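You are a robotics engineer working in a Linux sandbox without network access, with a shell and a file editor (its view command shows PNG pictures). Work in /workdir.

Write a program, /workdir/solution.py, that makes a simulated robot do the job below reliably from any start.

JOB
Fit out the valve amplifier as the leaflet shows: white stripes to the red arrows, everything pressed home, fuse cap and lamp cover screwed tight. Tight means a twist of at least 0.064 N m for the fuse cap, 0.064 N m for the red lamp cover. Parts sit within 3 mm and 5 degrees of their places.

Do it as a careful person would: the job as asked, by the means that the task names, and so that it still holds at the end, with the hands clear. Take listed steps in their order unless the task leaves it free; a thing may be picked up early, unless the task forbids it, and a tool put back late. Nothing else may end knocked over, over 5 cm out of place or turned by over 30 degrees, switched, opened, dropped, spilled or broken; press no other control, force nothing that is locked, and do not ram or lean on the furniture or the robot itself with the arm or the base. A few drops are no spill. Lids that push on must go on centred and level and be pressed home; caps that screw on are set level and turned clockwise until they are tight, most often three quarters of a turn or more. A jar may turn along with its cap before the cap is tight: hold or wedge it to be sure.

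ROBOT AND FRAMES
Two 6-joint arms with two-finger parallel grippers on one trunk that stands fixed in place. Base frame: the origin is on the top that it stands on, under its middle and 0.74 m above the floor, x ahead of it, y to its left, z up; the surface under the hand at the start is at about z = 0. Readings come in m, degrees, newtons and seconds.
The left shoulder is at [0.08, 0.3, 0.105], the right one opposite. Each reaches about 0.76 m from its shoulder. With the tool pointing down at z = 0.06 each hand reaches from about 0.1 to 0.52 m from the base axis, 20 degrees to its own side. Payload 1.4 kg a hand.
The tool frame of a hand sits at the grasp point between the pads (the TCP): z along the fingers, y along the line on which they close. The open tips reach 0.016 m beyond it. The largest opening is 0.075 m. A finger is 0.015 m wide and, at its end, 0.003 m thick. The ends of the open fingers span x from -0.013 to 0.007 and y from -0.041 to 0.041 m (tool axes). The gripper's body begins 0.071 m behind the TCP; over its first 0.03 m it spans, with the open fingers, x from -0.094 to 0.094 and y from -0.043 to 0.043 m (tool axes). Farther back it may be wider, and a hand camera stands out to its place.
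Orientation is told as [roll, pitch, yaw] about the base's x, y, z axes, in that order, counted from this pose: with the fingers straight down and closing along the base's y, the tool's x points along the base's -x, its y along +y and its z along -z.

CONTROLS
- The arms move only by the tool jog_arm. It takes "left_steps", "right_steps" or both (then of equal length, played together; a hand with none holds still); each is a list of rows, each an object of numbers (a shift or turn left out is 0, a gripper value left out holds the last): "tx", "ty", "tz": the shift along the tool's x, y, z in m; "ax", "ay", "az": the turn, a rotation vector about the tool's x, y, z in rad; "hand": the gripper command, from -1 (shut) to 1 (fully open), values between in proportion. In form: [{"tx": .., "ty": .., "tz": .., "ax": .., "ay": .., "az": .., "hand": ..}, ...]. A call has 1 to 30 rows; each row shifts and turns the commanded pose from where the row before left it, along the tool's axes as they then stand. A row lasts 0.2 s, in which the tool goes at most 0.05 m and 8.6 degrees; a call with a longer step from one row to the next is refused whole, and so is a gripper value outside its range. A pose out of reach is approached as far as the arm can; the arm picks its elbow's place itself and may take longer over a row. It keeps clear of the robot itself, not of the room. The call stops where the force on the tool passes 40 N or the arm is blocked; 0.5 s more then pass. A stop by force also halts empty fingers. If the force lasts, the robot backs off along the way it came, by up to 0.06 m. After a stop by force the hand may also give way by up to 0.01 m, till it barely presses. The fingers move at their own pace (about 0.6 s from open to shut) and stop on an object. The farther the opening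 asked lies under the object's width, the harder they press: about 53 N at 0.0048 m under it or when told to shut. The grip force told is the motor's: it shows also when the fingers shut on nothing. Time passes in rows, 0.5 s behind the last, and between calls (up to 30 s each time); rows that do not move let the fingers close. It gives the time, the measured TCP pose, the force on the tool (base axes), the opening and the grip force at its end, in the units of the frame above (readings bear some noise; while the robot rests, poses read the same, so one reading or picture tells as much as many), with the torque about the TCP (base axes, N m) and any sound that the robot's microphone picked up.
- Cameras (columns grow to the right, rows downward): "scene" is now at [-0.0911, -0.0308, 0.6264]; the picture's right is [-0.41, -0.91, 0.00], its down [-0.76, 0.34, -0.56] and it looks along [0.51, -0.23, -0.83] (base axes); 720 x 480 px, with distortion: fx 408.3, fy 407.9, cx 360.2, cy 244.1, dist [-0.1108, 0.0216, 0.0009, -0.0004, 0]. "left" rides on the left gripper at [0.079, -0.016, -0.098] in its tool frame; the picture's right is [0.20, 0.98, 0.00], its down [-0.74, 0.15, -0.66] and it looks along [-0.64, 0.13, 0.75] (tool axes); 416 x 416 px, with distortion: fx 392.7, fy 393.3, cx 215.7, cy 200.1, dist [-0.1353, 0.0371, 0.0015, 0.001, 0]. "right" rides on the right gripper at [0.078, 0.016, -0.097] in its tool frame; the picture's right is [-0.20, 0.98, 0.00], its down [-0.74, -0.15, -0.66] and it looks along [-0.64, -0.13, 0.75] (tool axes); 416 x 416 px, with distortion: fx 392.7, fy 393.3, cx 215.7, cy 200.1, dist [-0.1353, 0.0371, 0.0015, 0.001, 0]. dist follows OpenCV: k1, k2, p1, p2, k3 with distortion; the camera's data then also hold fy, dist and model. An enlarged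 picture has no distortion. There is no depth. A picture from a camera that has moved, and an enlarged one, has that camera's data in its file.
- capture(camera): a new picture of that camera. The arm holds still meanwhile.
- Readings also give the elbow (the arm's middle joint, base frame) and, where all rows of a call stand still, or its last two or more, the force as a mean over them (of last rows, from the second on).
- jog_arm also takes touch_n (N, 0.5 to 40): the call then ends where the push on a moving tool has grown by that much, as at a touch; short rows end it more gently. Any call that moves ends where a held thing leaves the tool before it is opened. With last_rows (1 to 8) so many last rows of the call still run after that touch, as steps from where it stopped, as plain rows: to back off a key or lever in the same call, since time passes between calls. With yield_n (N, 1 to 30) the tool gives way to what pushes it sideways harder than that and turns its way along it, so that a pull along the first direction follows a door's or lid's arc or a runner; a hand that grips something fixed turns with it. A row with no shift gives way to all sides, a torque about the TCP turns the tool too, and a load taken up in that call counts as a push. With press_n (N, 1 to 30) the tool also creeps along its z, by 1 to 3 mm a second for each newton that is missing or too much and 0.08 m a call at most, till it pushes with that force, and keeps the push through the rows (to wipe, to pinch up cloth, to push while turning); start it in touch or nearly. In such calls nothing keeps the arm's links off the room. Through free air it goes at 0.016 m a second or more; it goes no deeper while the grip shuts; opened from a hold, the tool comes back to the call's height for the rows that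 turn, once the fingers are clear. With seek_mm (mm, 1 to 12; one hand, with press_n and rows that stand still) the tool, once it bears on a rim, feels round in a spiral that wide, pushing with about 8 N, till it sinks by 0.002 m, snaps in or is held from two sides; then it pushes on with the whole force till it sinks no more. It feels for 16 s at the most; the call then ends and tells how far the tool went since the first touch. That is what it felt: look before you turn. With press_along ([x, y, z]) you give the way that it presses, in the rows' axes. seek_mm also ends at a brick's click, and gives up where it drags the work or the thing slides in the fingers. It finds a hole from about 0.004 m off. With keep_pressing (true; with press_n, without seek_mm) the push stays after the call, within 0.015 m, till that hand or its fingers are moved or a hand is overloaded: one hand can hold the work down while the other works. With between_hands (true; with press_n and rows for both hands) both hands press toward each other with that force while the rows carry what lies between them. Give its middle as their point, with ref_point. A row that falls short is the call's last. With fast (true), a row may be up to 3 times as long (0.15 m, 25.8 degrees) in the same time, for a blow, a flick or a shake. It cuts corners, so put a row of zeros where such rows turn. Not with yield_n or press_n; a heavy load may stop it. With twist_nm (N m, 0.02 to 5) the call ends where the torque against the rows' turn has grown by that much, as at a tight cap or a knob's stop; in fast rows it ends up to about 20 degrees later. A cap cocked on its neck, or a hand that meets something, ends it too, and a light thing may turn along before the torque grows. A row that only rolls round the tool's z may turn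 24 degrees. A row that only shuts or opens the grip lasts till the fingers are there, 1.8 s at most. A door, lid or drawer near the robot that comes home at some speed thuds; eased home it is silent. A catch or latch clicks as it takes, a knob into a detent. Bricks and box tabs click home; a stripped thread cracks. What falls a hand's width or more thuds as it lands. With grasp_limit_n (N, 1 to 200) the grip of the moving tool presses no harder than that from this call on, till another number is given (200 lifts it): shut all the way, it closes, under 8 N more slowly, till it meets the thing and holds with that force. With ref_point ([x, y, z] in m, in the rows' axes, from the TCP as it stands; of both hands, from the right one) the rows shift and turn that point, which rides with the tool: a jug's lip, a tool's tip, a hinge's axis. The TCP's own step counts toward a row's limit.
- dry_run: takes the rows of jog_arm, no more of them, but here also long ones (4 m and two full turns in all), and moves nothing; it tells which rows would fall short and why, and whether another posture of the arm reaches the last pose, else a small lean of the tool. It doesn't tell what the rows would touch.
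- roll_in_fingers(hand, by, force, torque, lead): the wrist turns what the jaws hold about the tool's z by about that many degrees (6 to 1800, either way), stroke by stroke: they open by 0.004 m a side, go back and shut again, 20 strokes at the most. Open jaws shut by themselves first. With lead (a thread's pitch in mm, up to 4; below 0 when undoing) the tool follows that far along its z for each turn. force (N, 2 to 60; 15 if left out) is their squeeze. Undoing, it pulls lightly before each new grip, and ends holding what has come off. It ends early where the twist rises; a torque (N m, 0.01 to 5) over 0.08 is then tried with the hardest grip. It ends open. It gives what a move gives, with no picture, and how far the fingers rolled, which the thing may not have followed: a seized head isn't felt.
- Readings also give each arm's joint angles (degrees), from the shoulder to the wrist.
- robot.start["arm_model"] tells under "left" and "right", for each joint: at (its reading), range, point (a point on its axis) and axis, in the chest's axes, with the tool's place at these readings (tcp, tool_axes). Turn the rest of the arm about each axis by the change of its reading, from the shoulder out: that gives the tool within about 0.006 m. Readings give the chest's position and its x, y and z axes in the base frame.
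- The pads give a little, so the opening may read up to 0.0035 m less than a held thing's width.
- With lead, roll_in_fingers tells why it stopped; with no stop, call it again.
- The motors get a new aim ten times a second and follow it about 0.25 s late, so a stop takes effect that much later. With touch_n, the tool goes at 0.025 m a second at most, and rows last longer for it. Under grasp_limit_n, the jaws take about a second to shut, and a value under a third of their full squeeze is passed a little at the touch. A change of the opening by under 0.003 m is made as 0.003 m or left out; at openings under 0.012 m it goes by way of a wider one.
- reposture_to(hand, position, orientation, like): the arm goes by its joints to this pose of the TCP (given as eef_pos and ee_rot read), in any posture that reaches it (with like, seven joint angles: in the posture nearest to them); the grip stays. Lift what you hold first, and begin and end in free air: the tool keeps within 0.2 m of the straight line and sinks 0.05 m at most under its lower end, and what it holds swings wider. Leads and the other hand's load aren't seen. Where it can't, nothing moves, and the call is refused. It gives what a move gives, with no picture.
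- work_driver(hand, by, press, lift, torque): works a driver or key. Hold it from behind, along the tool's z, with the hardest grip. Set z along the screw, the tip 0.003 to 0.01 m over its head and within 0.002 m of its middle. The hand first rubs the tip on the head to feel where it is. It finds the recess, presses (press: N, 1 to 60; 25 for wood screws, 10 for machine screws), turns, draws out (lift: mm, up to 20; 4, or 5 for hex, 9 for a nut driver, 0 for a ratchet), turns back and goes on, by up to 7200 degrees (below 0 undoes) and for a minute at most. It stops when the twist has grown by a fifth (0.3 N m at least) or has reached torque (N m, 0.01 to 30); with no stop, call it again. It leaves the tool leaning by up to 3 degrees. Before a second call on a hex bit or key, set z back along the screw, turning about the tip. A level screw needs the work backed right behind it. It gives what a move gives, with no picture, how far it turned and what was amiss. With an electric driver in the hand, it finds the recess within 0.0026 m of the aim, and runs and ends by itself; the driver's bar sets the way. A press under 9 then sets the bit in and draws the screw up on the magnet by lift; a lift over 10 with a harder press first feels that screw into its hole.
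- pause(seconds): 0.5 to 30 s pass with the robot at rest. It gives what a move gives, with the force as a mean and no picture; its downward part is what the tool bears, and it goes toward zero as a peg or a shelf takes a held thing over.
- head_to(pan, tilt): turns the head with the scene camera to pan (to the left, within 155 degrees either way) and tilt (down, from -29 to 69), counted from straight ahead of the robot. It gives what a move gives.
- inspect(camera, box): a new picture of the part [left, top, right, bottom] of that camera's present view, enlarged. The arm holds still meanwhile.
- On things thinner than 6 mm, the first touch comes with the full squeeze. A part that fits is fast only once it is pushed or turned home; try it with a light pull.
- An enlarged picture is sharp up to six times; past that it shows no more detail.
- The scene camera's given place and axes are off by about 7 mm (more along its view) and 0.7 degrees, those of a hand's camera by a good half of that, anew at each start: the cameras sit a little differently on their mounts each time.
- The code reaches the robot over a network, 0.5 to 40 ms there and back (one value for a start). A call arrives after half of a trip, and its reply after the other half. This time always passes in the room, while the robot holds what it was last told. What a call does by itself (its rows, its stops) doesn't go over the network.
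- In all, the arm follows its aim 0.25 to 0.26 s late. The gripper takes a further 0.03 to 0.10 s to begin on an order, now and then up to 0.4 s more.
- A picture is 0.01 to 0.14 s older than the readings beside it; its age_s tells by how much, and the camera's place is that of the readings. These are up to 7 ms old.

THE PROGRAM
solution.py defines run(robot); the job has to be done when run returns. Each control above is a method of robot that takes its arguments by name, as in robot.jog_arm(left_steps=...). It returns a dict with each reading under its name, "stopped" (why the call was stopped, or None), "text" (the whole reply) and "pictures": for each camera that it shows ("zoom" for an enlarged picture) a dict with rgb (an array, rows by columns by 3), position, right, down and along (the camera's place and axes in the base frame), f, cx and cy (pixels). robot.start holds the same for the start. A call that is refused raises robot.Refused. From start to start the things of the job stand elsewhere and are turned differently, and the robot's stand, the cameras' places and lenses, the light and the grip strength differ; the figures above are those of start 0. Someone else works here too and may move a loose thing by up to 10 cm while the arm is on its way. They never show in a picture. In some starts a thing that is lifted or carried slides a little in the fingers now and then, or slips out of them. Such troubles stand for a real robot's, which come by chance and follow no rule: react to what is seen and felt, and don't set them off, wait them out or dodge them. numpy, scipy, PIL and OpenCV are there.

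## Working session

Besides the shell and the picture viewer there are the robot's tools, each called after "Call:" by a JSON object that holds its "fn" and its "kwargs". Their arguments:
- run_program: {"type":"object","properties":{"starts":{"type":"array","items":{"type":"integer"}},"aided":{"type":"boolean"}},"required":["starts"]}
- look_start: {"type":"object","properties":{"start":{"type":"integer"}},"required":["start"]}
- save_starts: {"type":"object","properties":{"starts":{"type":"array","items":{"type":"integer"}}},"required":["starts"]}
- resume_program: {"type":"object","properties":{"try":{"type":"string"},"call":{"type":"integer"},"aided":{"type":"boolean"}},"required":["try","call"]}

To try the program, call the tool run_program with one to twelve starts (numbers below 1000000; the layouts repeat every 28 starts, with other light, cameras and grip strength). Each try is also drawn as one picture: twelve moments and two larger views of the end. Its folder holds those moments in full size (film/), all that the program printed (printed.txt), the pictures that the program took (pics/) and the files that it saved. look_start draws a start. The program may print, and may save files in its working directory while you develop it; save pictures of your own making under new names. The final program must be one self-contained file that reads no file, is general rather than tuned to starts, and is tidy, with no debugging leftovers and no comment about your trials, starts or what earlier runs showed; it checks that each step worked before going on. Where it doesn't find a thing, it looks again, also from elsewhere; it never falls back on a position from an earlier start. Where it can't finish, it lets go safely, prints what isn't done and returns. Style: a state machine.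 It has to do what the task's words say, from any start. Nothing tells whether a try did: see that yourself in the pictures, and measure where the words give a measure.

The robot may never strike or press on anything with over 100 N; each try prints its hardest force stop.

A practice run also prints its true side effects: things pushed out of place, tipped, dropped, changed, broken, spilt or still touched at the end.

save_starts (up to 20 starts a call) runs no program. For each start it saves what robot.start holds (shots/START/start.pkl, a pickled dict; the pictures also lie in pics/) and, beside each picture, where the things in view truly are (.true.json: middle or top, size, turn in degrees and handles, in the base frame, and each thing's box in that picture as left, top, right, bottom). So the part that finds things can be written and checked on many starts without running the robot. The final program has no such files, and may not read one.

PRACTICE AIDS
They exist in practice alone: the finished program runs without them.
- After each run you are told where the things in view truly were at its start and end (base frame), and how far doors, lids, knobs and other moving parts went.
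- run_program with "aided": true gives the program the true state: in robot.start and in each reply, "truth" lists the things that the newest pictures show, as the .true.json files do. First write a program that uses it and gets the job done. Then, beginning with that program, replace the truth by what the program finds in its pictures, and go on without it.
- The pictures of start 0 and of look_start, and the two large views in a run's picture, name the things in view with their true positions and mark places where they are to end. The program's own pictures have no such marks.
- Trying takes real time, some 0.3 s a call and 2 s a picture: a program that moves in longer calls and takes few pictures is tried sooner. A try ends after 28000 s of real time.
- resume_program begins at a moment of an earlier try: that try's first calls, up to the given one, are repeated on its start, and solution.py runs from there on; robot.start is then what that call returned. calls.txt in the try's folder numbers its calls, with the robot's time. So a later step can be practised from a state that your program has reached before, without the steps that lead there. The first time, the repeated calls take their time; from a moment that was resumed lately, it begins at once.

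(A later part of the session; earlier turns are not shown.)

```bash
cd /workdir; sed -n 1,346p src/60_vision.py
```

```text
# ----------------------------------------------------------------------------
# Finding the parts in pictures
# ----------------------------------------------------------------------------

PALETTE = {
    "mat": [(40, 56, 79), (30, 43, 62), (58, 82, 116)],
    "dim": [(23, 31, 42), (14, 20, 28)],
    "wood": [(132, 112, 84), (85, 71, 52), (170, 146, 110)],
    "blue": [(37, 62, 115), (19, 35, 72), (55, 92, 170), (85, 118, 190)],
    "black": [(22, 22, 24), (10, 10, 11), (33, 34, 36), (30, 27, 23)],
    "brown": [(84, 54, 42), (52, 33, 25), (115, 76, 58)],
    "red": [(110, 36, 35), (62, 14, 14), (150, 55, 53), (92, 22, 22)],
    "cloth": [(114, 56, 54), (70, 33, 32)],
    "cream": [(125, 122, 112), (88, 86, 78), (185, 181, 168)],
    "metal": [(98, 100, 105), (150, 153, 160), (215, 218, 228)],
    "smoke": [(51, 56, 62), (62, 62, 64)],
    "brass": [(44, 43, 21), (95, 65, 20)],
}
BLENDS = {"grey": ("black", "smoke", "metal"), "inside": ("black", "smoke"), "dark": ("red", "black", "brown"),
          "pale": ("cream", "metal"), "steel": ("cream", "metal", "smoke"), "glass": ("dim", "wood"),
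          "ground": ("mat", "dim", "wood")}
COLOURS = list(PALETTE) + list(BLENDS)
VIEW_STEP, FACE_SAMPLES, EDGE_SAMPLES = 10 * DEG, 110, 130
LEAST_MATCH, DOUBTFUL = 0.2, 0.7


def colour_place(rgb):
    """Coordinates in which shading moves a colour little."""
    log = np.log(np.asarray(rgb, np.float32) + 8)
    return np.stack([log[..., 0] - log[..., 1], log[..., 2] - log[..., 1], 0.25 * log.mean(-1)], -1) / 0.06


@functools.cache
def colour_table():
    """For each colour of 64 steps a channel, how much it is of each named colour (0 to 255)."""
    places = colour_place(np.indices((64, 64, 64)).reshape(3, -1).T * 4 + 2)
    misses = np.array([np.min([np.sum((places - shade) ** 2, 1) for shade in colour_place(shades)], 0) for shades in PALETTE.values()])
    shares = np.exp((misses.min(0) - misses) / (2 + misses.min(0)))
    shares = dict(zip(PALETTE, shares / shares.sum(0)))
    return np.array([255 * sum(shares[name] for name in BLENDS.get(colour, [colour])) for colour in COLOURS]).astype(np.uint8)


def white_balance(picture, chassis, screens):
    """Gains that give the mat its own colour, or None where too little of it shows."""
    pixels = np.stack(np.meshgrid(*[np.linspace(4, size - 5, 30) for size in picture.size]), -1).reshape(-1, 2)
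    places = picture.on_level(pixels, 0.001)
    bare = (picture.rays(pixels)[:, 2] < 0) & on_mat(chassis, places) & ~screens.hide(picture.frame[:3, 3], places)
    colours = sample(cv2.blur(picture.rgb, (7, 7)), pixels[bare]).astype(float)
    blueness = colour_place(colours) @ (-1, 1, 0)
    colours = colours[(blueness > 5) & (blueness < 14)]
    return np.divide(PALETTE["mat"][0], np.median(colours, axis=0)) if len(colours) > 60 else None


class Sight:
    """A picture sorted by colour, with the known things that stand in its way."""

    def __init__(self, picture, gains, screens):
        self.picture, self.eye, self.screens = picture, picture.frame[:3, 3], screens
        self.rgb = cv2.GaussianBlur(picture.rgb * np.float32(gains), (0, 0), 0.7)
        steps = np.minimum(self.rgb, 255).astype(np.int32) >> 2
        self.shares = colour_table()[:, steps @ (4096, 64, 1)].reshape(-1, picture.size[0])
        self.tones = np.sqrt(self.rgb)

    def layer(self, colour):
        height = self.picture.size[1]
        return self.shares[COLOURS.index(colour) * height:][:height]

    def share(self, pixels, colours):
        """How much the pixels are of these colours, which are given by their numbers."""
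        inside = np.clip(pixels, 0, self.picture.size - 1)
        inside[..., 1] += colours * self.picture.size[1]
        return sample(self.shares, inside) / np.float32(255)

    def sees(self, points):
        return self.picture.holds(self.picture.project(points), 2) & ~self.screens.hide(self.eye, points)

    def edge_scores(self, points, outward, colours, width):
        """How clearly a colour ends at these points."""
        step = outward * max(width, 1.3 * self.picture.scale_at(points.reshape(-1, 3)[0]))
        inner, outer = self.picture.project(points - step), self.picture.project(points + step)
        contrast = np.linalg.norm(sample(self.tones, inner) - sample(self.tones, outer), axis=-1)
        inner_share = self.share(inner, colours)
        return 0.5 * (inner_share - self.share(outer, colours)) + 0.5 * np.tanh(contrast / 2.5) * (0.4 + 0.6 * inner_share)


@functools.cache
def part_view(kind, step):
    """Samples of a part as seen from its +x side, at so many steps from its axis.

    Each row holds a point, the outward way there and the colour's number; first come samples of faces, then of edges.
    """
    cell = kind.length / 200
    rings = []
    for (z0, r0, _), (z1, r1, colour) in zip(kind.look, kind.look[1:]):
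        if colour is None and z1 < z0:
            continue
        count = 2 + int(np.hypot(z1 - z0, r1 - r0) * MM / cell * 1.5)
        rings += [(z * MM, r * MM, COLOURS.index(colour) if colour else -1) for z, r in np.linspace((z0, r0), (z1, r1), count)]
    z, radius, colours = np.array(rings).T[..., None]
    around = np.linspace(0, 2 * np.pi, int(10 * kind.radius / cell))
    table = np.stack(np.broadcast_arrays(radius * np.cos(around), radius * np.sin(around), z, colours), -1).reshape(-1, 4)
    axes = axis_turn(1, step * VIEW_STEP)
    seen = table[:, :3] @ axes
    order = np.argsort(seen[:, 2] - (table[:, 3] == COLOURS.index("glass")), kind="stable")
    cells = np.round((seen[order, :2] - seen[:, :2].min(0)) / cell).astype(int) + 6
    index = np.full(cells.max(0) + 7, -1)
    index[cells[:, 0], cells[:, 1]] = order
    labels = np.where(index < 0, -2, table[index, 3])
    faces, edges = [], []
    for colour in np.unique(labels[labels >= 0]):
        patch = cv2.medianBlur((labels == colour).astype(np.uint8), 3)
        rim = (patch > cv2.erode(patch, np.ones((3, 3)))) & (labels == colour)
        rim &= cv2.dilate((labels == -1).astype(np.uint8), np.ones((5, 5))) == 0
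        slope = unit(-np.stack(np.gradient(cv2.GaussianBlur(patch.astype(np.float32), (0, 0), 2)), -1)) @ axes.T[:2]
        faces.append(np.insert(table[index[labels == colour]], [3, 3, 3], 0, axis=1))
        edges.append(np.column_stack([table[index[rim], :3] + 0.4 * cell * slope[rim], slope[rim], table[index[rim], 3]]))
    chance, faces, edges = np.random.default_rng(step), np.concatenate(faces), np.concatenate(edges)
    return np.concatenate([chance.choice(rows, count, replace=len(rows) < count)
                           for rows, count in ((faces, FACE_SAMPLES), (edges if len(edges) else faces, EDGE_SAMPLES))])


def agreement(sight, kind, feet, axes, width, alike=True):
    """How well poses of a part agree with a picture, and how much of each shows; poses that are alike share one view."""
    toward = unit(sight.eye - feet - axes * kind.length / 2)
    side = unit(np.cross(axes, toward))
    steps = np.round(np.arccos(np.clip(np.sum(toward * axes, -1), -1, 1)) / VIEW_STEP).astype(int)
    view = np.array([part_view(kind, step) for step in (steps[:1] if alike else steps)])
    turns = np.stack([np.cross(side, axes), side, axes], -2)
    points, colours = feet[:, None] + view[..., :3] @ turns, view[..., 6]
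    faces, edges = np.s_[:, :FACE_SAMPLES], np.s_[:, FACE_SAMPLES:]
    shows = sight.sees(points[:len(view)])
    face_scores = (1.5 * sight.share(sight.picture.project(points[faces]), colours[faces]) - 0.5) * shows[faces]
    edge_scores = sight.edge_scores(points[edges], view[edges][..., 3:6] @ turns, colours[edges], width) * shows[edges]
    return 0.4 * face_scores.mean(1) + 0.6 * edge_scores.mean(1), 0.4 * shows[faces].mean(1) + 0.6 * shows[edges].mean(1)


def climb(score, spread, rounds=7, count=70):
    """The offsets that score best, by drawing ever closer round the best so far; the score is also told how close."""
    chance, best, scatter = np.random.default_rng(0), np.zeros(len(spread)), np.diag(spread)
    for turn in range(rounds):
        draws = chance.normal(size=(count // 2, len(best))) @ scatter
        draws = best + np.concatenate([0 * draws[:1], draws, -draws])
        leaders = draws[np.argsort(-score(draws, 0.6 ** turn))[:count // 8]]
        best = leaders.mean(0)
        scatter = np.linalg.cholesky(0.6 * np.atleast_2d(np.cov(leaders.T)) + np.diag(np.square(spread)) * (0.45 * 0.6 ** turn) ** 2).T
    return best


def fit_part(sights, kind, poses, spread, reach, rounds=7):
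    """The best foot and axis among those that a function makes of offsets."""
    def score(offsets, closeness):
        feet, axes = poses(offsets)
        stray = 0.002 * np.sum((offsets / spread) ** 2, 1)
        return sum(agreement(sight, kind, feet, axes, reach * closeness)[0] for sight in sights) - stray

    feet, axes = poses(climb(score, spread, rounds)[None])
    return feet[0], axes[0]


def fit_resting(sights, bench, kind, foot, axis, reach):
    """Fits a part that stands or lies about there."""
    middle = foot + axis * kind.length / 2
    if abs(axis[2]) > 0.8:
        def poses(offsets):
            return foot + np.pad(offsets, ((0, 0), (0, 1))), np.tile(axis, (len(offsets), 1))
        return fit_part(sights, kind, poses, [reach, reach], reach / 2)

    def poses(offsets):
        return bench.laid(kind, middle + offsets * (1, 1, 0), heading(axis) + offsets[:, 2])
    return fit_part(sights, kind, poses, [reach, reach, 2.5 * reach / kind.length], reach / 2)


def bare_share(sight, bench, part):
    """The share of a part's outline beyond which the mat or a board shows, of that where one of them should."""
    pixels = sight.picture.project(part.corners())
    if pixels.min() < -2000:
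        return 0.0
    outline = pixels[ConvexHull(pixels).vertices]
    lengths = np.cumsum(np.linalg.norm(outline - np.roll(outline, 1, 0), axis=1))
    outline = np.column_stack([np.interp(np.arange(40) / 40 * lengths[-1], lengths, row, period=lengths[-1]) for row in outline.T])
    outline += unit(outline - pixels.mean(0)) * 0.004 / sight.picture.scale_at(part.middle)
    shows = sight.sees(bench.ground(sight, outline))
    return (np.sum(sight.share(outline, COLOURS.index("ground"))[shows]) + 2) / (np.sum(shows) + 6)


def quality_of(sight, bench, part):
    """How surely a picture shows this part: it has to match, to be mostly in view and to stand out from the ground."""
    score, shown = agreement(sight, part.kind, part.frame[None, :3, 3], part.frame[None, :3, 2], 0.0008)
    return float(score[0] / max(shown[0], 0.8) * np.clip((bare_share(sight, bench, part) - 0.2) / 0.55, 0, 1))


def spots(sight, bench, kind):
    """Pixels round which a picture has the kind's mark colour in front of open ground, outside of the known parts."""
    picture, layer = sight.picture, sight.layer(kind.mark[0]).astype(np.float32)
    for outline in (picture.project(part.corners()) for part in bench.parts if part.sure):
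        if outline.min() > -2000:
            cv2.fillConvexPoly(layer, cv2.convexHull(np.round(outline).astype(np.int32)), 0)
    level = picture.on_level(picture.size / 2, kind.radius)[0]
    size = max(3, int(0.8 * min(kind.radius, 0.011) / min(picture.scale_at(level), 0.002)) | 1)
    patches = cv2.GaussianBlur(layer, (0, 0), size / 2.5) + cv2.GaussianBlur(layer, (0, 0), size) / 2
    rows, columns = np.nonzero((patches == cv2.dilate(patches, np.ones((2 * size + 1, 2 * size + 1)))) & (patches > 140))
    pixels = np.column_stack([columns, rows]).astype(float)
    pixels = pixels[picture.holds(pixels, 1.5 * size)]
    if not len(pixels):
        return pixels
    places = bench.ground(sight, pixels)
    ring = circle(16) @ picture.frame[:3, :3].T
    around = picture.project(places[:, None] + ring * (kind.radius + min(kind.length / 2, 0.018)))
    bare = sight.share(around, COLOURS.index("ground")).mean(1)
    return pixels[(picture.rays(pixels)[:, 2] < 0) & on_mat(bench.chassis, places) & sight.sees(places) & (bare > 0.15)]


def likelihood(kind, feet, axes):
    """A penalty for ways of resting that a part would hardly come to."""
    upright, lying = axes[..., 2] > 0.8, abs(axes[..., 2]) <= 0.8
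    if kind.stripe:
        usual = lying | upright & (feet[..., 2] > 0.004)
    else:
        usual = upright if kind in (KNOB, CAP, BULB, FUSE) else lying
    return np.where(usual, 0.0, -0.12)


def explain(sight, bench, kind, pixel, solids):
    """The part that best explains a spot of its mark colour, or None."""
    mark = kind.mark[1] * MM
    level = circle(24)
    place = sight.picture.on_level(pixel, kind.radius)[0]
    place = sight.picture.on_level(pixel, kind.radius + TRAY_TOP * (bench.off_tray(place) == 0))[0]
    slides = (-0.026, -0.013, 0, 0.013, 0.026) if kind in (SHIELD, CAPACITOR) else (0,)
    middles = np.concatenate([place + level * (kind.length / 2 - mark + slide) for slide in slides])
    feet, axes = bench.laid(kind, middles, np.tile(heading(level), len(slides)))
    for upright in (True, False) if kind in (SHIELD, KNOB, CAPACITOR, CAP) else (True,):
        for height in (mark - kind.length / 4, mark, mark + kind.length / 4):
            ground = bench.stood(kind, sight.picture.on_level(pixel, height)[0])[0][2]
            foot, axis = bench.stood(kind, sight.picture.on_level(pixel, ground + height)[0], upright)
            feet, axes = np.vstack([feet, foot]), np.vstack([axes, axis])
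    scores, shown = agreement(sight, kind, feet, axes, 0.25 * kind.radius, alike=False)
    cores = feet[:, None] + axes[:, None] * np.array([0.35, 0.5, 0.8])[:, None] * kind.length
    scores += likelihood(kind, feet, axes)
    scores[(gaps(solids, cores, 0.4 * kind.radius, floor=False) < 0) | (shown < 0.4)] = -1
    fits = []
    while len(fits) < 3 and scores.max() > max([0.2] + [0.6 * part.quality for part in fits]):
        best = np.argmax(scores)
        foot, axis = fit_resting([sight], bench, kind, feet[best], axes[best], 0.3 * kind.radius + 0.001)
        fits.append(Part(kind, resting_frame(foot, axis)))
        fits[-1].quality = quality_of(sight, bench, fits[-1]) + likelihood(kind, foot, axis)
        scores[axes @ axes[best] > 0.8] = -1
    return max(fits, key=lambda part: part.quality, default=None)


def overlap(first, second):
    cores = first.point(np.array([0.2, 0.5, 0.8]) * first.kind.length)
    return gaps(second.solids(), cores, 0.5 * first.kind.radius, floor=False) < 0


def find_parts(sights, bench, kinds):
    """Parts of these kinds that show and do not overlap, best first."""
    solids, found = bench.fixtures() + [solid for part in bench.parts if part.sure for solid in part.solids()], []
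    for kind in kinds:
        seeds = [(sight, pixel) for sight in sights for pixel in spots(sight, bench, kind)]
        for sight, pixel in sorted(seeds, key=lambda seed: np.max(abs(seed[1] / seed[0].picture.size - 0.5))):
            sure = [solid for part in found if part.quality > part.kind.least + 0.05 for solid in part.solids()]
            ray = np.linspace(*bench.ground(sight, pixel[None]), *sight.picture.on_level(pixel, 0.1), 30)
            if gaps(sure, ray, 0.002, floor=False) > 0:
                part = explain(sight, bench, kind, pixel, solids)
                if part and part.quality > LEAST_MATCH:
                    part.quality = min(refit(sight, bench, part, 0.1 * kind.radius + 0.0012), 2.2 * part.quality)
                    if part.quality > DOUBTFUL * kind.least:
                        found.append(part)
    kept = []
    for part in sorted(found, key=lambda part: -part.quality / part.kind.least * part.kind.length ** 0.3):
        if not any(overlap(part, other) or overlap(other, part) for other in kept):
            kept.append(part)
    return kept


def study(sight, part):
    """Learns what a picture tells of a valve's stripe or of a shield's closed end."""
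    if part.kind.stripe:
        find_stripe(sight, part)
    if part.kind is SHIELD and not part.oriented:
        find_closed_end(sight, part)


def find_stripe(sight, part):
    """Turns a valve's frame to its stripe, or to where that can still be; returns whether it shows."""
    ring, step = circle(len(STRIPE_ANGLES)) @ part.frame[:3, :3].T, STRIPE_ANGLES[1]
    points = part.point(np.linspace(*part.kind.stripe, 9) * MM)[:, None] + 0.0143 * ring
    shows = sight.sees(points)
    if part.kind is CAPACITOR:
        shows &= ~Screens([part.solids()[1].corners()]).hide(sight.eye, points)
    facing = np.where(shows.sum(0) >= 4, ring @ unit(sight.eye - points.mean((0, 1))), 0.0)
    white = sample(sight.rgb, sight.picture.project(points)).min(-1)
    ridges = np.ma.median(np.ma.array(white - np.maximum(np.roll(white, 4, 1), np.roll(white, -4, 1)), mask=~shows), 0).filled(0)
    ridges = np.where(facing > 0.25, ridges, 0.0)
    best = np.argmax(ridges)
    found = ridges[best] > 30
    if found:
        offsets = np.arange(-4, 5)
        weights = np.maximum(ridges.take(best + offsets, mode="wrap") - ridges[best] / 3, 0)
        turn, part.stripe_seen = best + offsets @ weights / weights.sum(), True
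        part.no_stripe[:] = False
    else:
        bare = facing > 0.45
        part.no_stripe = bare if np.all(part.no_stripe | bare) else part.no_stripe | bare
        turn = 0
        if part.no_stripe[0]:
            apart = abs(wrap(STRIPE_ANGLES[:, None] - STRIPE_ANGLES[part.no_stripe])).min(1)
            turn, part.stripe_seen = np.argmax(apart), False
            part.no_stripe = np.roll(part.no_stripe, -turn)
    part.frame = part.frame @ spun(turn * step)
    return found


def find_closed_end(sight, part):
    """Puts a shield the right way round if its nearer end shows: the closed one has a small hole."""
    facing = unit(sight.eye - part.middle) @ part.frame[:3, 2]
    face = part.frame @ pose(place=(0, 0, SHIELD.length * (facing > 0)))
    if abs(facing) < 0.35 or not sight.sees(apply(face, 0.011 * circle(8) + 0.001 * np.sign(facing) * UP)).all():
        return
    centres = level_grid((-0.008, 0.008), (-0.008, 0.008), 0.0, 0.0007).reshape(-1, 1, 3)
    rings = [sample(sight.tones, sight.picture.project(apply(face, centres + radius * circle(20)))) for radius in (0.0038, 0.0061, 0.0087, 0.011)]
    inner, rim, outer = np.linalg.norm(np.diff(rings, axis=0), axis=-1)
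    hole = np.percentile(rim - np.maximum(inner, outer), 35, axis=1).max()
    if not 0.2 < hole < 0.5:
        if (hole > 0.3) != (facing > 0):
            part.move_to(part.point(SHIELD.length), -part.frame[:3, 2])
        part.oriented = True


def rack_holes(sight, rack, reach):
    """Where the holes of the rack that show were expected, and where they are."""
    grey, drawing = sight.rgb[..., 0], pattern(0.0145, 0.0006, 1, [(0, 0, 0.0105, 0)])
    expected, found = [], []
    for hole in np.insert(RACK_HOLES, 2, RACK_TOP, axis=1):
        rim = apply(rack, hole + 0.012 * circle(8) + 0.002 * UP)
        if sight.sees(rim).sum() >= 7 and unit(sight.eye - rim[0])[2] > 0.3:
            pixel = find_pattern(sight.picture, grey, rack, hole, drawing, 0.0006, reach, 0.8)
            if pixel is not None:
                expected.append(apply(rack, hole))
                found.append(sight.picture.on_level(pixel, RACK_TOP)[0])
    return np.reshape(expected, (-1, 3)), np.reshape(found, (-1, 3))
```

```bash
cd /workdir; cat src/70_plan.py
```

```text
# ----------------------------------------------------------------------------
# Planning how a part gets to its seat, by way of rests where it is gripped anew
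# ----------------------------------------------------------------------------

PARK = np.array([0, -45, 100, 20, 90, 0]) * DEG
SPINS = 24
SPIN_STEP = 2 * np.pi / SPINS
LEANS = np.array([0] + [sign * lean for lean in (8, 16, 24, 32, 40, 45, 50, 55, 60, 68, 79, 90, 105, 120) for sign in (1, -1)]) * DEG
FINGER_ROOM, LEAST_GAP, LEAST_MARGIN, HOVER = 0.005, 0.003, 3 * DEG, 0.035
HOPELESS, ARC_STEP = 20.0, 8 * DEG
DECK_RESTS = [(-0.066, -0.045), (0.03, 0.155), (0.0, -0.168)]
RACK_RESTS = [(-0.062, 0.0), (0.062, 0.0)]
TRAY_RESTS = [(x, y) for x in (-0.045, 0.02, 0.085) for y in (-0.04, 0.04)]


@functools.cache
def grasps_of(kind):
    """The ways to hold a part: for each the side, the opening and the tool's pose in the part's frame.

    The fingers close across the axis. With no lean they point down along it; the hand's camera is on the x side.
    """
    heights, solids, grasps = np.linspace(0, kind.length, 100), Part(kind, pose()).solids(), []
    for height, lean in itertools.product(np.array(kind.holds) * MM, LEANS):
        bite = np.clip(kind.radius_at(height) - 0.006, 0.002, 0.006)
        tool = pose(axis_turn(1, lean) @ np.diag([1, -1, -1]), (0, 0, height)) @ pose(place=(0, 0, bite - TIP_Z))
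        x, _, z = apply(inverse(tool), heights[:, None] * UP).T
        radius = kind.radius_at(heights[(z < TIP_Z) & (z > -0.04) & (x < FINGER_EDGE_X) & (x > finger_back(z))]).max()
        for side in SIDES:
            palm = hand_spheres(side, 0)
            palm = palm[palm[:, 2] < -0.06]
            if radius < kind.radius_at(height) + 0.0012 and gaps(solids, apply(tool, palm[:, :3]), palm[:, 3], floor=False) > 0.006:
                grasps.append((side, 2 * (kind.radius + FINGER_ROOM), tool))
    return grasps


def margins(calibration, side, joints):
    return joint_margin(joints - calibration.joint_errors(side, np.zeros(6)))


def empty_hand(side, opening, solids):
    """A router for the open hand while the other arm is parked."""
    return Router(side, solids + idle_arm(other_side(side), PARK), hand_spheres(side, opening))


def room_for(calibration, router, tools):
    """The gap round the arm at tool poses; -1 where it does not reach."""
    joints = joints_for(router.side, tools)
    good = margins(calibration, router.side, joints) > LEAST_MARGIN / 2
    room = np.full(good.shape, -1.0)
    room[good] = router.gaps(joints[good])
    return room


def way_off(calibration, router, tool, length):
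    """The shift by which the tool best gets clear from a pose, and the least gap on that way."""
    back, inward = -tool[:3, 2], unit((arm_root(router.side) - tool[:3, 3]) * (1, 1, 0))
    ways = length * unit(np.array([back, back + 0.5 * UP, back + 2 * UP, UP, UP + 0.5 * inward, back + UP + inward, back + 0.5 * inward]))
    shares = np.array([0.15, 0.4, 0.7, 1.0])
    room = room_for(calibration, router, shifted(tool, ways[:, None] * shares[:, None]))
    best = np.argmax(np.minimum(room, 0.002 + 0.01 * shares).sum(1) + 3 * np.minimum(room.min(1), 0.003) - 0.0002 * np.arange(len(ways)))
    return ways[best], room[best].min()


def way_from(calibration, bench, part, side, opening, tool):
    """The same for the open hand, so far that it is well clear of the part."""
    router, hand = empty_hand(side, opening, bench.obstacles([part]) + part.solids()), hand_spheres(side, opening)
    for length in (HOVER, 0.05, 0.065, 0.08):
        way, room = way_off(calibration, router, tool, length)
        if room < -0.5 or gaps(part.solids(), apply(shifted(tool, way), hand[:, :3]), hand[:, 3], floor=False) > 0.009:
            break
    return way, room


@dataclass(eq=False)
class Rest:
    """A pose in which a part may be, but for its spin, and how far it has to be lifted from there."""

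    frame: np.ndarray
    lift: float = 0.02
    cost: float = 0.0


class Hole(Rest):
    """A rest in the rack, which a valve finds as it does a seat."""

    rim, play, slide = RACK_TOP - 0.002, 0.0008, 0.0065


@dataclass
class Pick:
    """How a part is taken: the open hand comes to the tool pose from that pose shifted by the way."""

    cost: float
    side: str
    opening: float
    tool: np.ndarray
    way: np.ndarray


def rest_of(part):
    """The rest in which a part is, and its spin there."""
    if part.stands:
        return Rest(part.frame, 0.02 + 0.012 * (part.in_rack or part.in_stand)), 0
    frame = along_axis(part.frame[:3, 2], part.frame[:3, 3])
    return Rest(frame), round(heading((inverse(frame) @ part.frame)[:3, 0]) / SPIN_STEP)


def free_rests(bench, part, solids):
    """Places where a part can be put down: lying on the mat, standing on something flat, or in the rack."""
    kind, spots = part.kind, level_grid((0.1, 0.56), (-0.8, 0.7), 0.0, 0.025).reshape(-1, 3)
    spots = spots[on_mat(bench.chassis, spots, 0.08)]
    room = np.min([gaps(solids, spots[:, None] + height * UP, 0.0, floor=False) for height in (0.003, 0.03)], 0)
    reach = np.min([abs(np.linalg.norm(spots - arm_root(side) * (1, 1, 0), axis=1) - 0.3) for side in SIDES], 0)
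    merit, rests = np.where((room > min(kind.length / 2 + 0.012, FAR - 0.001)) & (reach < 0.2), room - 0.1 * reach, -np.inf), []
    for _ in range(14):
        spot = spots[np.argmax(merit)]
        if np.isinf(merit.max()):
            break
        merit[np.linalg.norm(spots - spot, axis=1) < 0.08] = -np.inf
        feet, axes = bench.laid(kind, np.tile(spot, (12, 1)), heading(circle(12)))
        rests += [Rest(along_axis(axis, foot), cost=0.2) for foot, axis in zip(feet, axes)]
        if kind.radius > 0.004 and not kind.stripe:
            rests.append(Rest(pose(place=spot), cost=0.1))
    raised = [Hole(bench.rack @ flat_pose(*hole, 0, RACK_FOOT), 0.032, 0.3) for hole in RACK_HOLES if kind.stripe]
    for frame, top, places in ((bench.chassis, DECK_Z, DECK_RESTS), (bench.rack, RACK_TOP, RACK_RESTS), (bench.tray, TRAY_TOP, TRAY_RESTS)):
        raised += [Rest(frame @ flat_pose(*place, 0, top), cost=0.3) for place in places if 0.006 < kind.radius < 0.012]
    above = [rest.frame[:3, 3] + (rest.lift - 0.02 + kind.radius + 0.012) * UP for rest in raised]
    return rests + list(itertools.compress(raised, gaps(solids, np.reshape(above, (-1, 1, 3)), kind.radius, floor=False) > 0.006))


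def crowding(gap):
    return 0.8 * np.clip(1.3 - gap / 0.01, 0, 1) ** 2 + 0.15 * np.clip(1 - gap / 0.03, 0, 1)


class Reaches:
    """All the ways in which an arm can hold a part at some rests; the fields are arrays of equal length."""

    def __init__(self, calibration, solids, part, rests, grasps, slant=0.15):
        frames, lifts = np.reshape([rest.frame for rest in rests], (-1, 4, 4)), np.array([rest.lift for rest in rests])
        holds = spun(np.arange(SPINS) * SPIN_STEP)[:, None] @ np.array([tool for _, _, tool in grasps])
        upward = np.einsum("ri,sgij->rsgj", frames[:, 2, :3], holds[..., :3, 1:3])
        level = (upward[..., 1] < -0.45) & (abs(upward[..., 0]) < slant)
        cameras = np.array([tool @ calibration.mount(side) for side, _, tool in grasps])[:, :3, 3]
        end_on, rows = (abs(unit(cameras - UP * part.kind.length / 2)[:, 2]) > 0.89) & (part.kind.length > 0.05), []
        for side, opening in sorted({grasp[:2] for grasp in grasps}):
            rest, spin, grasp = np.nonzero(level & [grasp[:2] == (side, opening) for grasp in grasps])
            tools = frames[rest] @ holds[spin, grasp]
            joints, above = (joints_for(side, shifted(tools, share * lifts[rest, None] * UP)) for share in (0, 1))
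            margin = np.minimum(margins(calibration, side, joints), margins(calibration, side, above))
            good, router = np.flatnonzero(margin > LEAST_MARGIN), empty_hand(side, opening, solids)
            for batch in np.array_split(good, 1 + len(good) // 400):
                gap = router.gaps(joints[batch])
                cost = crowding(gap) + 0.2 * np.clip(1 - margin[batch] / (15 * DEG), 0, 1) + 0.25 * (1 + tools[batch, 2, 2])
                cost += abs(tools[batch, 2, 1]) + 0.3 * end_on[grasp[batch]] + part.dislike(side, joints[batch])
                rows.append(np.column_stack([rest[batch], spin[batch], grasp[batch], cost, joints[batch]])[gap > LEAST_GAP])
        table = np.concatenate(rows)
        self.rest, self.spin, self.grasp = table[:, :3].T.astype(int)
        self.cost, self.joints = table[:, 3], table[:, 4:]

    def least(self, rows, count, values):
        """For each row and spin, the least of these ways' costs added to a table's values at the opposite spin."""
        best = np.full((count, SPINS), np.inf)
        np.minimum.at(best, rows, self.cost[:, None] + np.take_along_axis(values, (self.spin[:, None] - np.arange(SPINS)) % SPINS, 1))
        return best


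def detour(posture, joints):
    """The cost of getting from where the arm is; it makes a new plan keep to the last one."""
    return 0.3 * np.tanh(sweep(posture, joints) / 8)


class TightSpot:
    """The search for some hold on a part that is too far away or too close to other things for the plain ones.

    A hold is given by the tool's three angles, the height on the part, how far the fingertips pass
    its axis, where across the pads that lies, and how much the way in is steeper than the tool.
    """

    def __init__(self, calibration, solids, part, side, posture):
        self.calibration, self.part, self.side, self.posture = calibration, part, side, posture
        kind, self.router = part.kind, empty_hand(side, 0.0, solids)
        self.low = np.array([-75 * DEG, -60 * DEG, -np.pi, 0.018 if kind.stripe else 0.003, 0.0015, -0.01, 0.0])
        self.high = np.array([75 * DEG, 60 * DEG, np.pi, kind.length - 0.004, 0.008, 0.004, 1.5])
        heights = np.union1d(kind.heights, np.linspace(0, kind.length, 9))[:, None, None]
        self.skin = apply(part.frame, (heights * UP + kind.radius_at(heights) * circle(12)).reshape(-1, 3))
        self.shut = hand_spheres(side, 0.0)
        self.parting = hand_spheres(side, 1.0) - self.shut

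    def holds(self, values):
        """Tool poses, openings and ways in."""
        pitch, slant, roll, height, bite, across, steeper = np.clip(values, self.low, self.high).T
        turn = axis_turn(2, heading(self.part.middle - arm_root(self.side))) @ axis_turn(1, pitch) @ axis_turn(0, slant)
        pad = np.column_stack([np.maximum(across, finger_back(TIP_Z - bite) + 0.003), 0 * bite, TIP_Z - bite])
        tools = pose(turn @ axis_turn(2, roll) @ TOOL_DOWN, self.part.point(height)) @ pose(place=-pad)
        x, y, z = np.moveaxis(apply(inverse(tools), self.skin), -1, 0)
        between = (z < TIP_Z + 0.006) & (x < FINGER_EDGE_X + 0.006) & (x > finger_back(z) - 0.006)
        half = np.maximum(np.where(between, abs(y), 0).max(1), self.part.kind.radius_at(height))
        return tools, 2 * (half + 0.0035), HOVER * unit(steeper[:, None] * UP - tools[:, :3, 2])

    def rate(self, values):
        """How good holds are, and their least gaps."""
        tools, openings, ways = self.holds(values)
        skew = np.arcsin(np.minimum(abs(tools[:, :3, 1] @ self.part.frame[:3, 2]), 1))
        path = joints_for(self.side, shifted(tools, np.array([0, 0.5, 1])[:, None, None] * ways))
        good = (margins(self.calibration, self.side, path).min(0) > LEAST_MARGIN) & (openings < FULL_OPENING)
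        good &= (skew < 25 * DEG) | (self.part.kind.length < 0.03)
        palm, room = self.shut[self.shut[:, 2] < -0.06], np.full(len(values), -1.0)
        if good.any():
            self.router.on_tool = self.shut + self.parting * openings[good, None, None]
            room[good] = np.min([self.router.gaps(joints[good]) for joints in path]
                                + [gaps(self.part.solids(), apply(tools[good], palm[:, :3]), palm[:, 3], floor=False)], 0)
        merit = np.minimum(room, 0.007) + 0.8 * np.clip(values[:, 4], 0, 0.005) - 0.007 * np.minimum(skew, 100 * DEG - skew)
        bother = 0.01 * detour(self.posture, path[2]) + 0.003 * self.part.dislike(self.side, path[0])
        lean = np.arccos(np.clip(-tools[:, :3, 2] @ self.part.frame[:3, 2], -1, 1))
        if self.part.kind.length < 0.05:
            bother += 0.004 * np.clip(lean - 50 * DEG, 0, 50 * DEG) + 0.1 * abs(values[:, 3] - self.part.kind.holds[-1] * MM)
        return merit - np.nan_to_num(bother) - 0.002 * abs(tools[:, 2, 1]), room

    def picks(self):
        """Some good holds that differ from one another."""
        values = np.random.default_rng(0).uniform(self.low, self.high, (6000, len(self.low)))
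        merits, found = self.rate(values)[0], []
        spread = (self.high - self.low) * (0.06, 0.06, 0.025, 0.15, 0.2, 0.2, 0.2)
        while len(found) < 6 and merits.max() > -0.5:
            seed = values[np.argmax(merits)]
            merits[np.linalg.norm(values[:, :3] - seed[:3], axis=1) < 0.5] = -1
            found.append(seed + climb(lambda offsets, _: self.rate(seed + offsets)[0], spread, 8, 64))
        holds = zip(*self.rate(np.array(found)), *self.holds(np.array(found))) if found else ()
        return [Pick(HOPELESS / 2 - 100 * merit, self.side, opening, tool, way) for merit, room, tool, opening, way in holds if room > 0.0005]


class Plan:
    """What it costs to bring a part to one of some seats, from each rest and each grasp, at each spin of its stripe.

    Rests keep clear of the later solids, which are those of the parts still to be seated.
    """

    def __init__(self, calibration, bench, part, seats, later):
        self.calibration, self.bench, self.part, self.seats, self.later = calibration, bench, part, seats, later
        kind, solids = part.kind, bench.obstacles([part]) + later
        self.grasps = grasps_of(kind)
        self.rests = free_rests(bench, part, solids)
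        between = Reaches(calibration, solids, part, self.rests, self.grasps)
        self.to_seat = np.full((len(self.grasps), SPINS), np.inf)
        ways = self.seat_ways(self.grasps)
        np.minimum.at(self.to_seat, (ways.grasp, ways.spin), ways.cost)
        if not kind.stripe:
            self.to_seat[:] = self.to_seat.min(1, keepdims=True)
        self.by_rest = np.full(self.to_seat.shape, np.inf)
        for _ in range(4):
            onward = between.least(between.rest, len(self.rests), np.minimum(self.to_seat, self.by_rest)[between.grasp])
            self.from_rest = np.minimum(onward, HOPELESS) + np.array([1 + rest.cost for rest in self.rests])[:, None]
            self.by_rest = between.least(between.grasp, len(self.grasps), self.from_rest[between.rest])

    def seat_ways(self, grasps):
        kind = self.part.kind
        rests = [Rest(seat.frame(self.bench.chassis), seat.lift) for seat in self.seats]
        ways = Reaches(self.calibration, self.bench.obstacles([self.part]), self.part, rests, grasps)
        lean = np.array([np.arctan2(-tool[0, 2], -tool[2, 2]) for _, _, tool in grasps])[ways.grasp]
        ways.cost += (1.5 if kind.length > 0.05 else 4.0) * (abs(lean - 12 * DEG) / (45 * DEG)) ** 2
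        foot = apply(inverse(np.array([tool @ self.calibration.mount(side) for side, _, tool in grasps])), [(0, 0, -self.seats[0].view)])[:, 0]
        ways.cost += 6 * np.maximum(-foot[:, 1] / foot[:, 2] - 0.36, 0)[ways.grasp]
        if kind.stripe:
            turn = abs(wrap(ways.spin * SPIN_STEP))
            ways.cost += np.where((turn < 50 * DEG) & (lean > -20 * DEG), 0.3 * turn, np.inf)
        return ways

    def pick(self, may_seat, rig):
        """How the part is best taken from where it is, with the arms as they stand; or None."""
        rest, spin = rest_of(self.part)
        solids, postures = self.bench.obstacles([self.part]), {side: rig.joints(side) for side in SIDES}
        ways = Reaches(self.calibration, solids, self.part, [rest], self.grasps, 0.3)
        onward = np.minimum(self.to_seat, self.by_rest) if may_seat else self.by_rest
        now = np.array([postures[side] for side, _, _ in self.grasps])[ways.grasp]
        costs = ways.cost + onward[ways.grasp, (ways.spin - spin) % SPINS] + detour(now, ways.joints)
        for index in np.argsort(costs)[:min(25, np.sum(costs < HOPELESS))]:
            side, opening, _ = self.grasps[ways.grasp[index]]
            tool = tool_pose(side, ways.joints[index])
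            way, room = way_from(self.calibration, self.bench, self.part, side, opening, tool)
            if room > 0.002 and rig.would_reach(side, tool):
                return Pick(costs[index], side, opening, tool, way)
        picks = [pick for side in SIDES for pick in TightSpot(self.calibration, solids, self.part, side, postures[side]).picks()]
        return next((pick for pick in sorted(picks, key=lambda pick: pick.cost) if rig.would_reach(pick.side, pick.tool)), None)

    def puts(self, side, opening, grip, may_seat, may_rack):
        """The seats and rests for a part that is held so, best first, each with the part's pose there."""
        spin = heading(inverse(grip)[:3, 1]) + np.pi / 2
        whole, choices = round(spin / SPIN_STEP), []
        if may_seat:
            turn = whole * SPIN_STEP if self.part.kind.stripe else spin
            ways = self.seat_ways([(side, opening, spun(-turn) @ inverse(grip))])
            costs = np.where((ways.spin == whole % SPINS) | (not self.part.kind.stripe), ways.cost, np.inf)
            choices += [(cost, self.seats[rest], self.seats[rest].frame(self.bench.chassis) @ spun(at * SPIN_STEP - turn))
                        for cost, rest, at in zip(costs, ways.rest, ways.spin)]
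        solids = self.bench.obstacles([self.part])
        router = empty_hand(side, opening, solids)
        for rests, later in ((self.rests, self.later), (self.rests, []), (self.tipped_rests(), [])):
            ways = Reaches(self.calibration, solids + later, self.part, rests, [(side, opening, spun(-spin) @ inverse(grip))], 0.75)
            costs = ways.cost + (self.from_rest[ways.rest, (ways.spin - whole) % SPINS] if rests is self.rests else 0)
            choices += [(cost, rests[rest], rests[rest].frame @ spun(at * SPIN_STEP - spin))
                        for cost, rest, at in zip(costs, ways.rest, ways.spin) if may_rack or not isinstance(rests[rest], Hole)]
            for cost, place, frame in sorted((choice for choice in choices if np.isfinite(choice[0])), key=lambda choice: choice[0])[:40]:
                column = shifted(frame @ inverse(grip), np.linspace(0, place.lift, 5)[:, None] * UP)
                if room_for(self.calibration, router, column).min() > 0.001:
                    yield place, frame
            choices = []

    def tipped_rests(self):
        """Poses on the mat from which the part falls over into a rest, for a hold that allows nothing better."""
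        rests = []
        for rest, tip in itertools.product(self.rests, (-50 * DEG, -25 * DEG, 25 * DEG, 50 * DEG)):
            if abs(rest.frame[2, 2]) < 0.8 and (abs(tip) < 30 * DEG or self.part.kind.length < 0.05):
                frame = rest.frame @ pose(axis_turn(1, tip))
                middle = apply(rest.frame, UP * self.part.kind.length / 2) - apply(frame, UP * self.part.kind.length / 2)
                rests.append(Rest(shifted(frame, np.append(middle[:2], 0.0015 - Part(self.part.kind, frame).corners()[:, 2].min()))))
        return rests


def turning_hold(calibration, bench, part):
    """The hold on a cap in which it can be turned farthest, and the tool's poses clockwise from there; or None."""
    spins, holds = -np.arange(0, 2 * np.pi - 0.01, ARC_STEP), []
    for side, opening, grasp in grasps_of(part.kind):
        tools = pose(place=part.frame[:3, 3]) @ spun(spins) @ grasp
        room = room_for(calibration, empty_hand(side, opening, bench.obstacles([part])), tools)
        joints = joints_for(side, tools)
        free = (room > 0.004) & (sweep(joints, np.roll(joints, 1, 0)) < 3) & (grasp[2, 2] < -0.6)
        for first in np.flatnonzero(free):
            arc = (first + np.arange(min(np.argmin(np.roll(free, -first)), 20))) % len(spins)
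            if len(arc) > 3:
                cost = 20 / len(arc) + crowding(room[arc].min()) + 3 * (1 + grasp[2, 2]) + part.dislike(side, joints[first])
                holds.append((cost, side, opening, tools[arc]))
    for cost, side, opening, tools in sorted(holds, key=lambda hold: hold[0])[:25]:
        way, room = way_from(calibration, bench, part, side, opening, tools[0])
        if room > 0.002:
            return Pick(cost, side, opening, tools[0], way), tools
    return None
```

```bash
cd /workdir; sed -n '/^class Router/,$p' src/40_space.py; grep -n "^def \|^class \|^[A-Z_]* *=" src/40_space.py src/10_geometry.py | cut -c1-170; cat dev/rec.py
```

```text
class Router:
    """Finds routes for one arm, with what rides on its tool, among solids."""

    ROOM = 0.022

    def __init__(self, side, solids, on_tool):
        self.side, self.solids, self.on_tool = side, solids, on_tool

    def all_gaps(self, joints):
        """How far the arm is from the solids, from losing its way, and from where the robot might stop it as too near to itself."""
        return np.array([gaps(self.solids, *arm_spheres(self.side, joints, self.on_tool)), wrist_room(joints), own_arm_gaps(self.side, joints)])

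    def gaps(self, joints):
        """The least gap; nearness to the robot itself is no danger, and is made to count for little."""
        solid, wrist, own = self.all_gaps(joints)
        return np.min([solid, wrist, np.maximum(own, 0.0025 + 0.1 * own)], 0)

    def ways_out(self, joints):
        """Postures above this one and nearer to the shoulder."""
        tool = tool_pose(self.side, joints)
        inward = unit((arm_root(self.side) - tool[:3, 3]) * (1, 1, 0))
        shifts = [UP * up + inward * back for up, back in ((0.03, 0), (0.07, 0), (0.12, 0), (0.07, 0.04), (0.13, 0.06), (0.19, 0.1))]
        found = joints_for(self.side, np.array([shifted(tool, shift) for shift in shifts + [-0.06 * tool[:3, 2]]]))
        raised = [joints - np.array([0, bend, 0, 0, 0, 0]) * DEG for bend in (8, 18, 32)]
        folded = [np.r_[joints[0], np.array([-20, 100, 60, 90]) * DEG, joints[5]]]
        found = np.concatenate([found[~np.isnan(found).any(1)], raised, folded])
        return np.clip(found, JOINT_LOW, JOINT_HIGH)

    def route(self, start, goal):
        """Postures from the start to the goal, joined by free straight joint moves."""
        ends = np.array([start, goal])
        end_gaps, end_places = self.all_gaps(ends)[:, None] - 0.0015, tool_pose(self.side, ends)[:, :3, 3]

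        def is_free(first, second):
            joints = np.linspace(first, second, 2 + int(4 * sweep(first, second)))
            away = np.linalg.norm(tool_pose(self.side, joints)[:, None, :3, 3] - end_places, axis=-1)
            return np.all(self.all_gaps(joints) >= np.minimum(self.ROOM, (end_gaps + 0.2 * np.maximum(away - 0.02, 0)).min(-1)))

        if is_free(start, goal):
            return ends
        nodes = np.concatenate([ends, self.ways_out(start), self.ways_out(goal)])
        chance = np.random.default_rng(0)
        blocked = np.zeros((2, 2), bool)
        for _ in range(4):
            blocked = np.pad(blocked, (0, len(nodes) - len(blocked)))
            lengths, checked = sweep(nodes[:, None], nodes) + 1, set()
            for _ in range(120):
                length, before = dijkstra(np.where(blocked, 0, lengths), indices=0, return_predecessors=True)
                if np.isinf(length[1]):
                    break
                chain = [1]
                while chain[-1]:
                    chain.append(before[chain[-1]])
                for edge in zip(chain, chain[1:]):
                    if edge not in checked and not is_free(*nodes[list(edge)]):
                        blocked[edge] = blocked[edge[::-1]] = True
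                        break
                    checked.add(edge)
                else:
                    return nodes[chain[::-1]]
            more = np.clip(nodes[chance.integers(len(nodes), size=60)] + chance.normal(0, 14 * DEG, (60, 6)), JOINT_LOW, JOINT_HIGH)
            nodes = np.concatenate([nodes, more[np.argsort(-self.gaps(more), kind="stable")[:12]]])
        raise Trouble("no free route")

    def rows(self, route):
        """A posture for each row: quick in open space, slow near things, round corners and at both ends."""
        rows = []
        for first, second in zip(route, route[1:]):
            joints = np.linspace(first, second, 3 + int(4 * sweep(first, second)))
            tools = tool_pose(self.side, joints)
            steps = step_between(tools[:-1], tools[1:])
            pace = np.interp(minimum_filter1d(self.gaps(joints), 5)[1:], (0.005, 0.025, FAR), (0.45, 1.0, 2.0))
            times = np.maximum(np.linalg.norm(steps[:, :3], axis=1) / 0.047, np.linalg.norm(steps[:, 3:], axis=1) / (9 * DEG))
            done = np.cumsum(times) - times / 2
            pace = np.minimum(pace, np.sqrt(0.25 + 1.2 * np.minimum(done, times.sum() - done)))
            clock = np.r_[0, np.cumsum(np.maximum(times / pace, 1e-6))]
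            ticks = np.linspace(0, clock[-1], 1 + int(np.ceil(clock[-1])))[1:]
            rows += list(first + np.interp(ticks, clock, np.linspace(0, 1, len(clock)))[:, None] * (second - first))
        return np.array(rows)
src/40_space.py:11:class Solid:
src/40_space.py:34:def box(frame, low, high):
src/40_space.py:38:def cylinder(frame, radius, bottom, top, centre=(0.0, 0.0)):
src/40_space.py:42:def rod(start, end, radius):
src/40_space.py:46:def gaps(solids, centres, radii, floor=True):
src/40_space.py:61:def finger_back(z):
src/40_space.py:66:def finger_thickness(z):
src/40_space.py:70:def hand_spheres(side, opening):
src/40_space.py:85:LINK_SPHERES = [np.array(spheres) for spheres in (
src/40_space.py:89:KEEP_OFF = [(rod(start, end, 0), distances) for start, end, distances in (
src/40_space.py:95:def arm_spheres(side, joints, on_tool):
src/40_space.py:103:def own_arm_gaps(side, joints):
src/40_space.py:114:def arm_solids(side, joints):
src/40_space.py:124:def idle_arm(side, joints):
src/40_space.py:129:def finger_corners(tool, opening):
src/40_space.py:136:class Screens:
src/40_space.py:159:def trunk_solids():
src/40_space.py:166:def sweep(start, end):
src/40_space.py:171:class Router:
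src/10_geometry.py:19:UP = np.array([0.0, 0.0, 1.0])
src/10_geometry.py:20:TOOL_DOWN = np.diag([-1.0, 1.0, -1.0])
src/10_geometry.py:21:SIDES = {"left": 1, "right": -1}
src/10_geometry.py:22:JOINT_LOW = np.array([-148, -88, 2, -88, 2, -118]) * DEG
src/10_geometry.py:23:JOINT_HIGH = np.array([173, 118, 175, 88, 178, 118]) * DEG
src/10_geometry.py:25:WRIST_TO_TCP = np.array([-0.044, 0.0, -0.1663])
src/10_geometry.py:28:class Trouble(Exception):
src/10_geometry.py:32:class Mistaken(Trouble):
src/10_geometry.py:36:def axis_turn(axis, angle):
src/10_geometry.py:48:def pose(turn=np.eye(3), place=(0.0, 0.0, 0.0)):
src/10_geometry.py:55:def spun(angle):
src/10_geometry.py:59:def flat_pose(x, y, yaw, z=0.0):
src/10_geometry.py:63:def inverse(frame):
src/10_geometry.py:68:def apply(frame, points):
src/10_geometry.py:73:def shifted(frame, shift):
src/10_geometry.py:77:def from_step(step):
src/10_geometry.py:82:def step_between(start, end):
src/10_geometry.py:88:def unit(vector):
src/10_geometry.py:92:def wrap(angle):
src/10_geometry.py:96:def heading(vector):
src/10_geometry.py:100:def along_axis(axis, place, hint=UP):
src/10_geometry.py:109:def circle(count):
src/10_geometry.py:115:def other_side(side):
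src/10_geometry.py:119:def arm_root(side):
src/10_geometry.py:123:def link_frames(side, joints):
src/10_geometry.py:139:def tool_pose(side, joints):
src/10_geometry.py:143:def joints_for(side, tool):
src/10_geometry.py:162:def wrist_room(joints):
src/10_geometry.py:169:def joint_margin(joints):
src/10_geometry.py:176:def gravity_torques(side, joints):
src/10_geometry.py:190:def slopes(function, point, size=1e-5):
from data import *
KIND={k.name:k for k in KINDS+[FUSE_POST,LAMP_POST]}
def recs(pattern,tags=None,kinds=None):
    out=[]
    for f in sorted(glob.glob('/workdir/runs/'+pattern+'/m/*.pkl')):
        d=pickle.load(open(f,'rb'))
        if (tags and d['tag'] not in tags) or (kinds and not any(k in d['kind'] for k in kinds)): continue
        d['p']=thaw(d['pic']); d['name']=f.split('/')[3].replace('start','')+'#'+f[-7:-4]; out.append(d)
    return out
def bench_for(d):
    B=Bench(d['chassis']); B.rack,B.tray,B.leaflet=d['rack'],d['tray'],d['leaflet']; B.parts=[Part(KIND[n],f,quality=q,fitted=x) for n,f,q,x in d['parts']]; return B
def sight_for(d,B=None):
    B=B or bench_for(d); return Sight(d['p'],d['gains'],Screens(bodies_for(d,B,d['p'].camera)+[s.corners() for p in B.parts if p.sure for s in p.solids()]))
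def unroll(p,frame,zr,half,res=.00008):
    """picture resampled on the plane through the axis that faces the camera"""
    F=along_axis(frame[:3,2],frame[:3,3],p.frame[:3,3]-frame[:3,3])
    z,y=np.meshgrid(np.arange(*zr,res),np.arange(-half,half,res))
    return np.ascontiguousarray(sample(p.rgb,p.project(apply(F,np.stack([0*y,y,z],-1))))[...,::-1])
def overlay(d,kind,frame,s,size=460,text=''):
    p=d['p']; loc,_=CONTOURS[kind].edges(apply(inverse(frame),p.frame[:3,3]),max(kind.radius/MM/14,.4)); P=apply(frame,loc); ok=s.sees(P); px=p.project(P[ok] if ok.any() else P)
    c=(px.min(0)+px.max(0))/2; k=size/(np.ptp(px,axis=0).max()*1.15+10); M=np.array([[k,0,size/2-k*c[0]],[0,k,size/2-k*c[1]]])
    im=cv2.warpAffine(p.rgb[...,::-1].copy(),M,(size,size),flags=cv2.INTER_CUBIC); im=(255*(im/255)**.75).astype(np.uint8)
    for x in (px-c)*k+size/2: cv2.circle(im,tuple(np.round(x*16).astype(int)),12,(0,255,0),-1,cv2.LINE_AA,4)
    cv2.putText(im,d['name']+' '+text,(3,14),0,.45,(0,255,255)); return im
def shape_of(d):
    k=KIND[d['kind']]; return FUSE_IN_STAND if k is FUSE and abs(d['frame'][2,3]-TRAY_TOP)<.003 and d['tag']!='hand' else k
```

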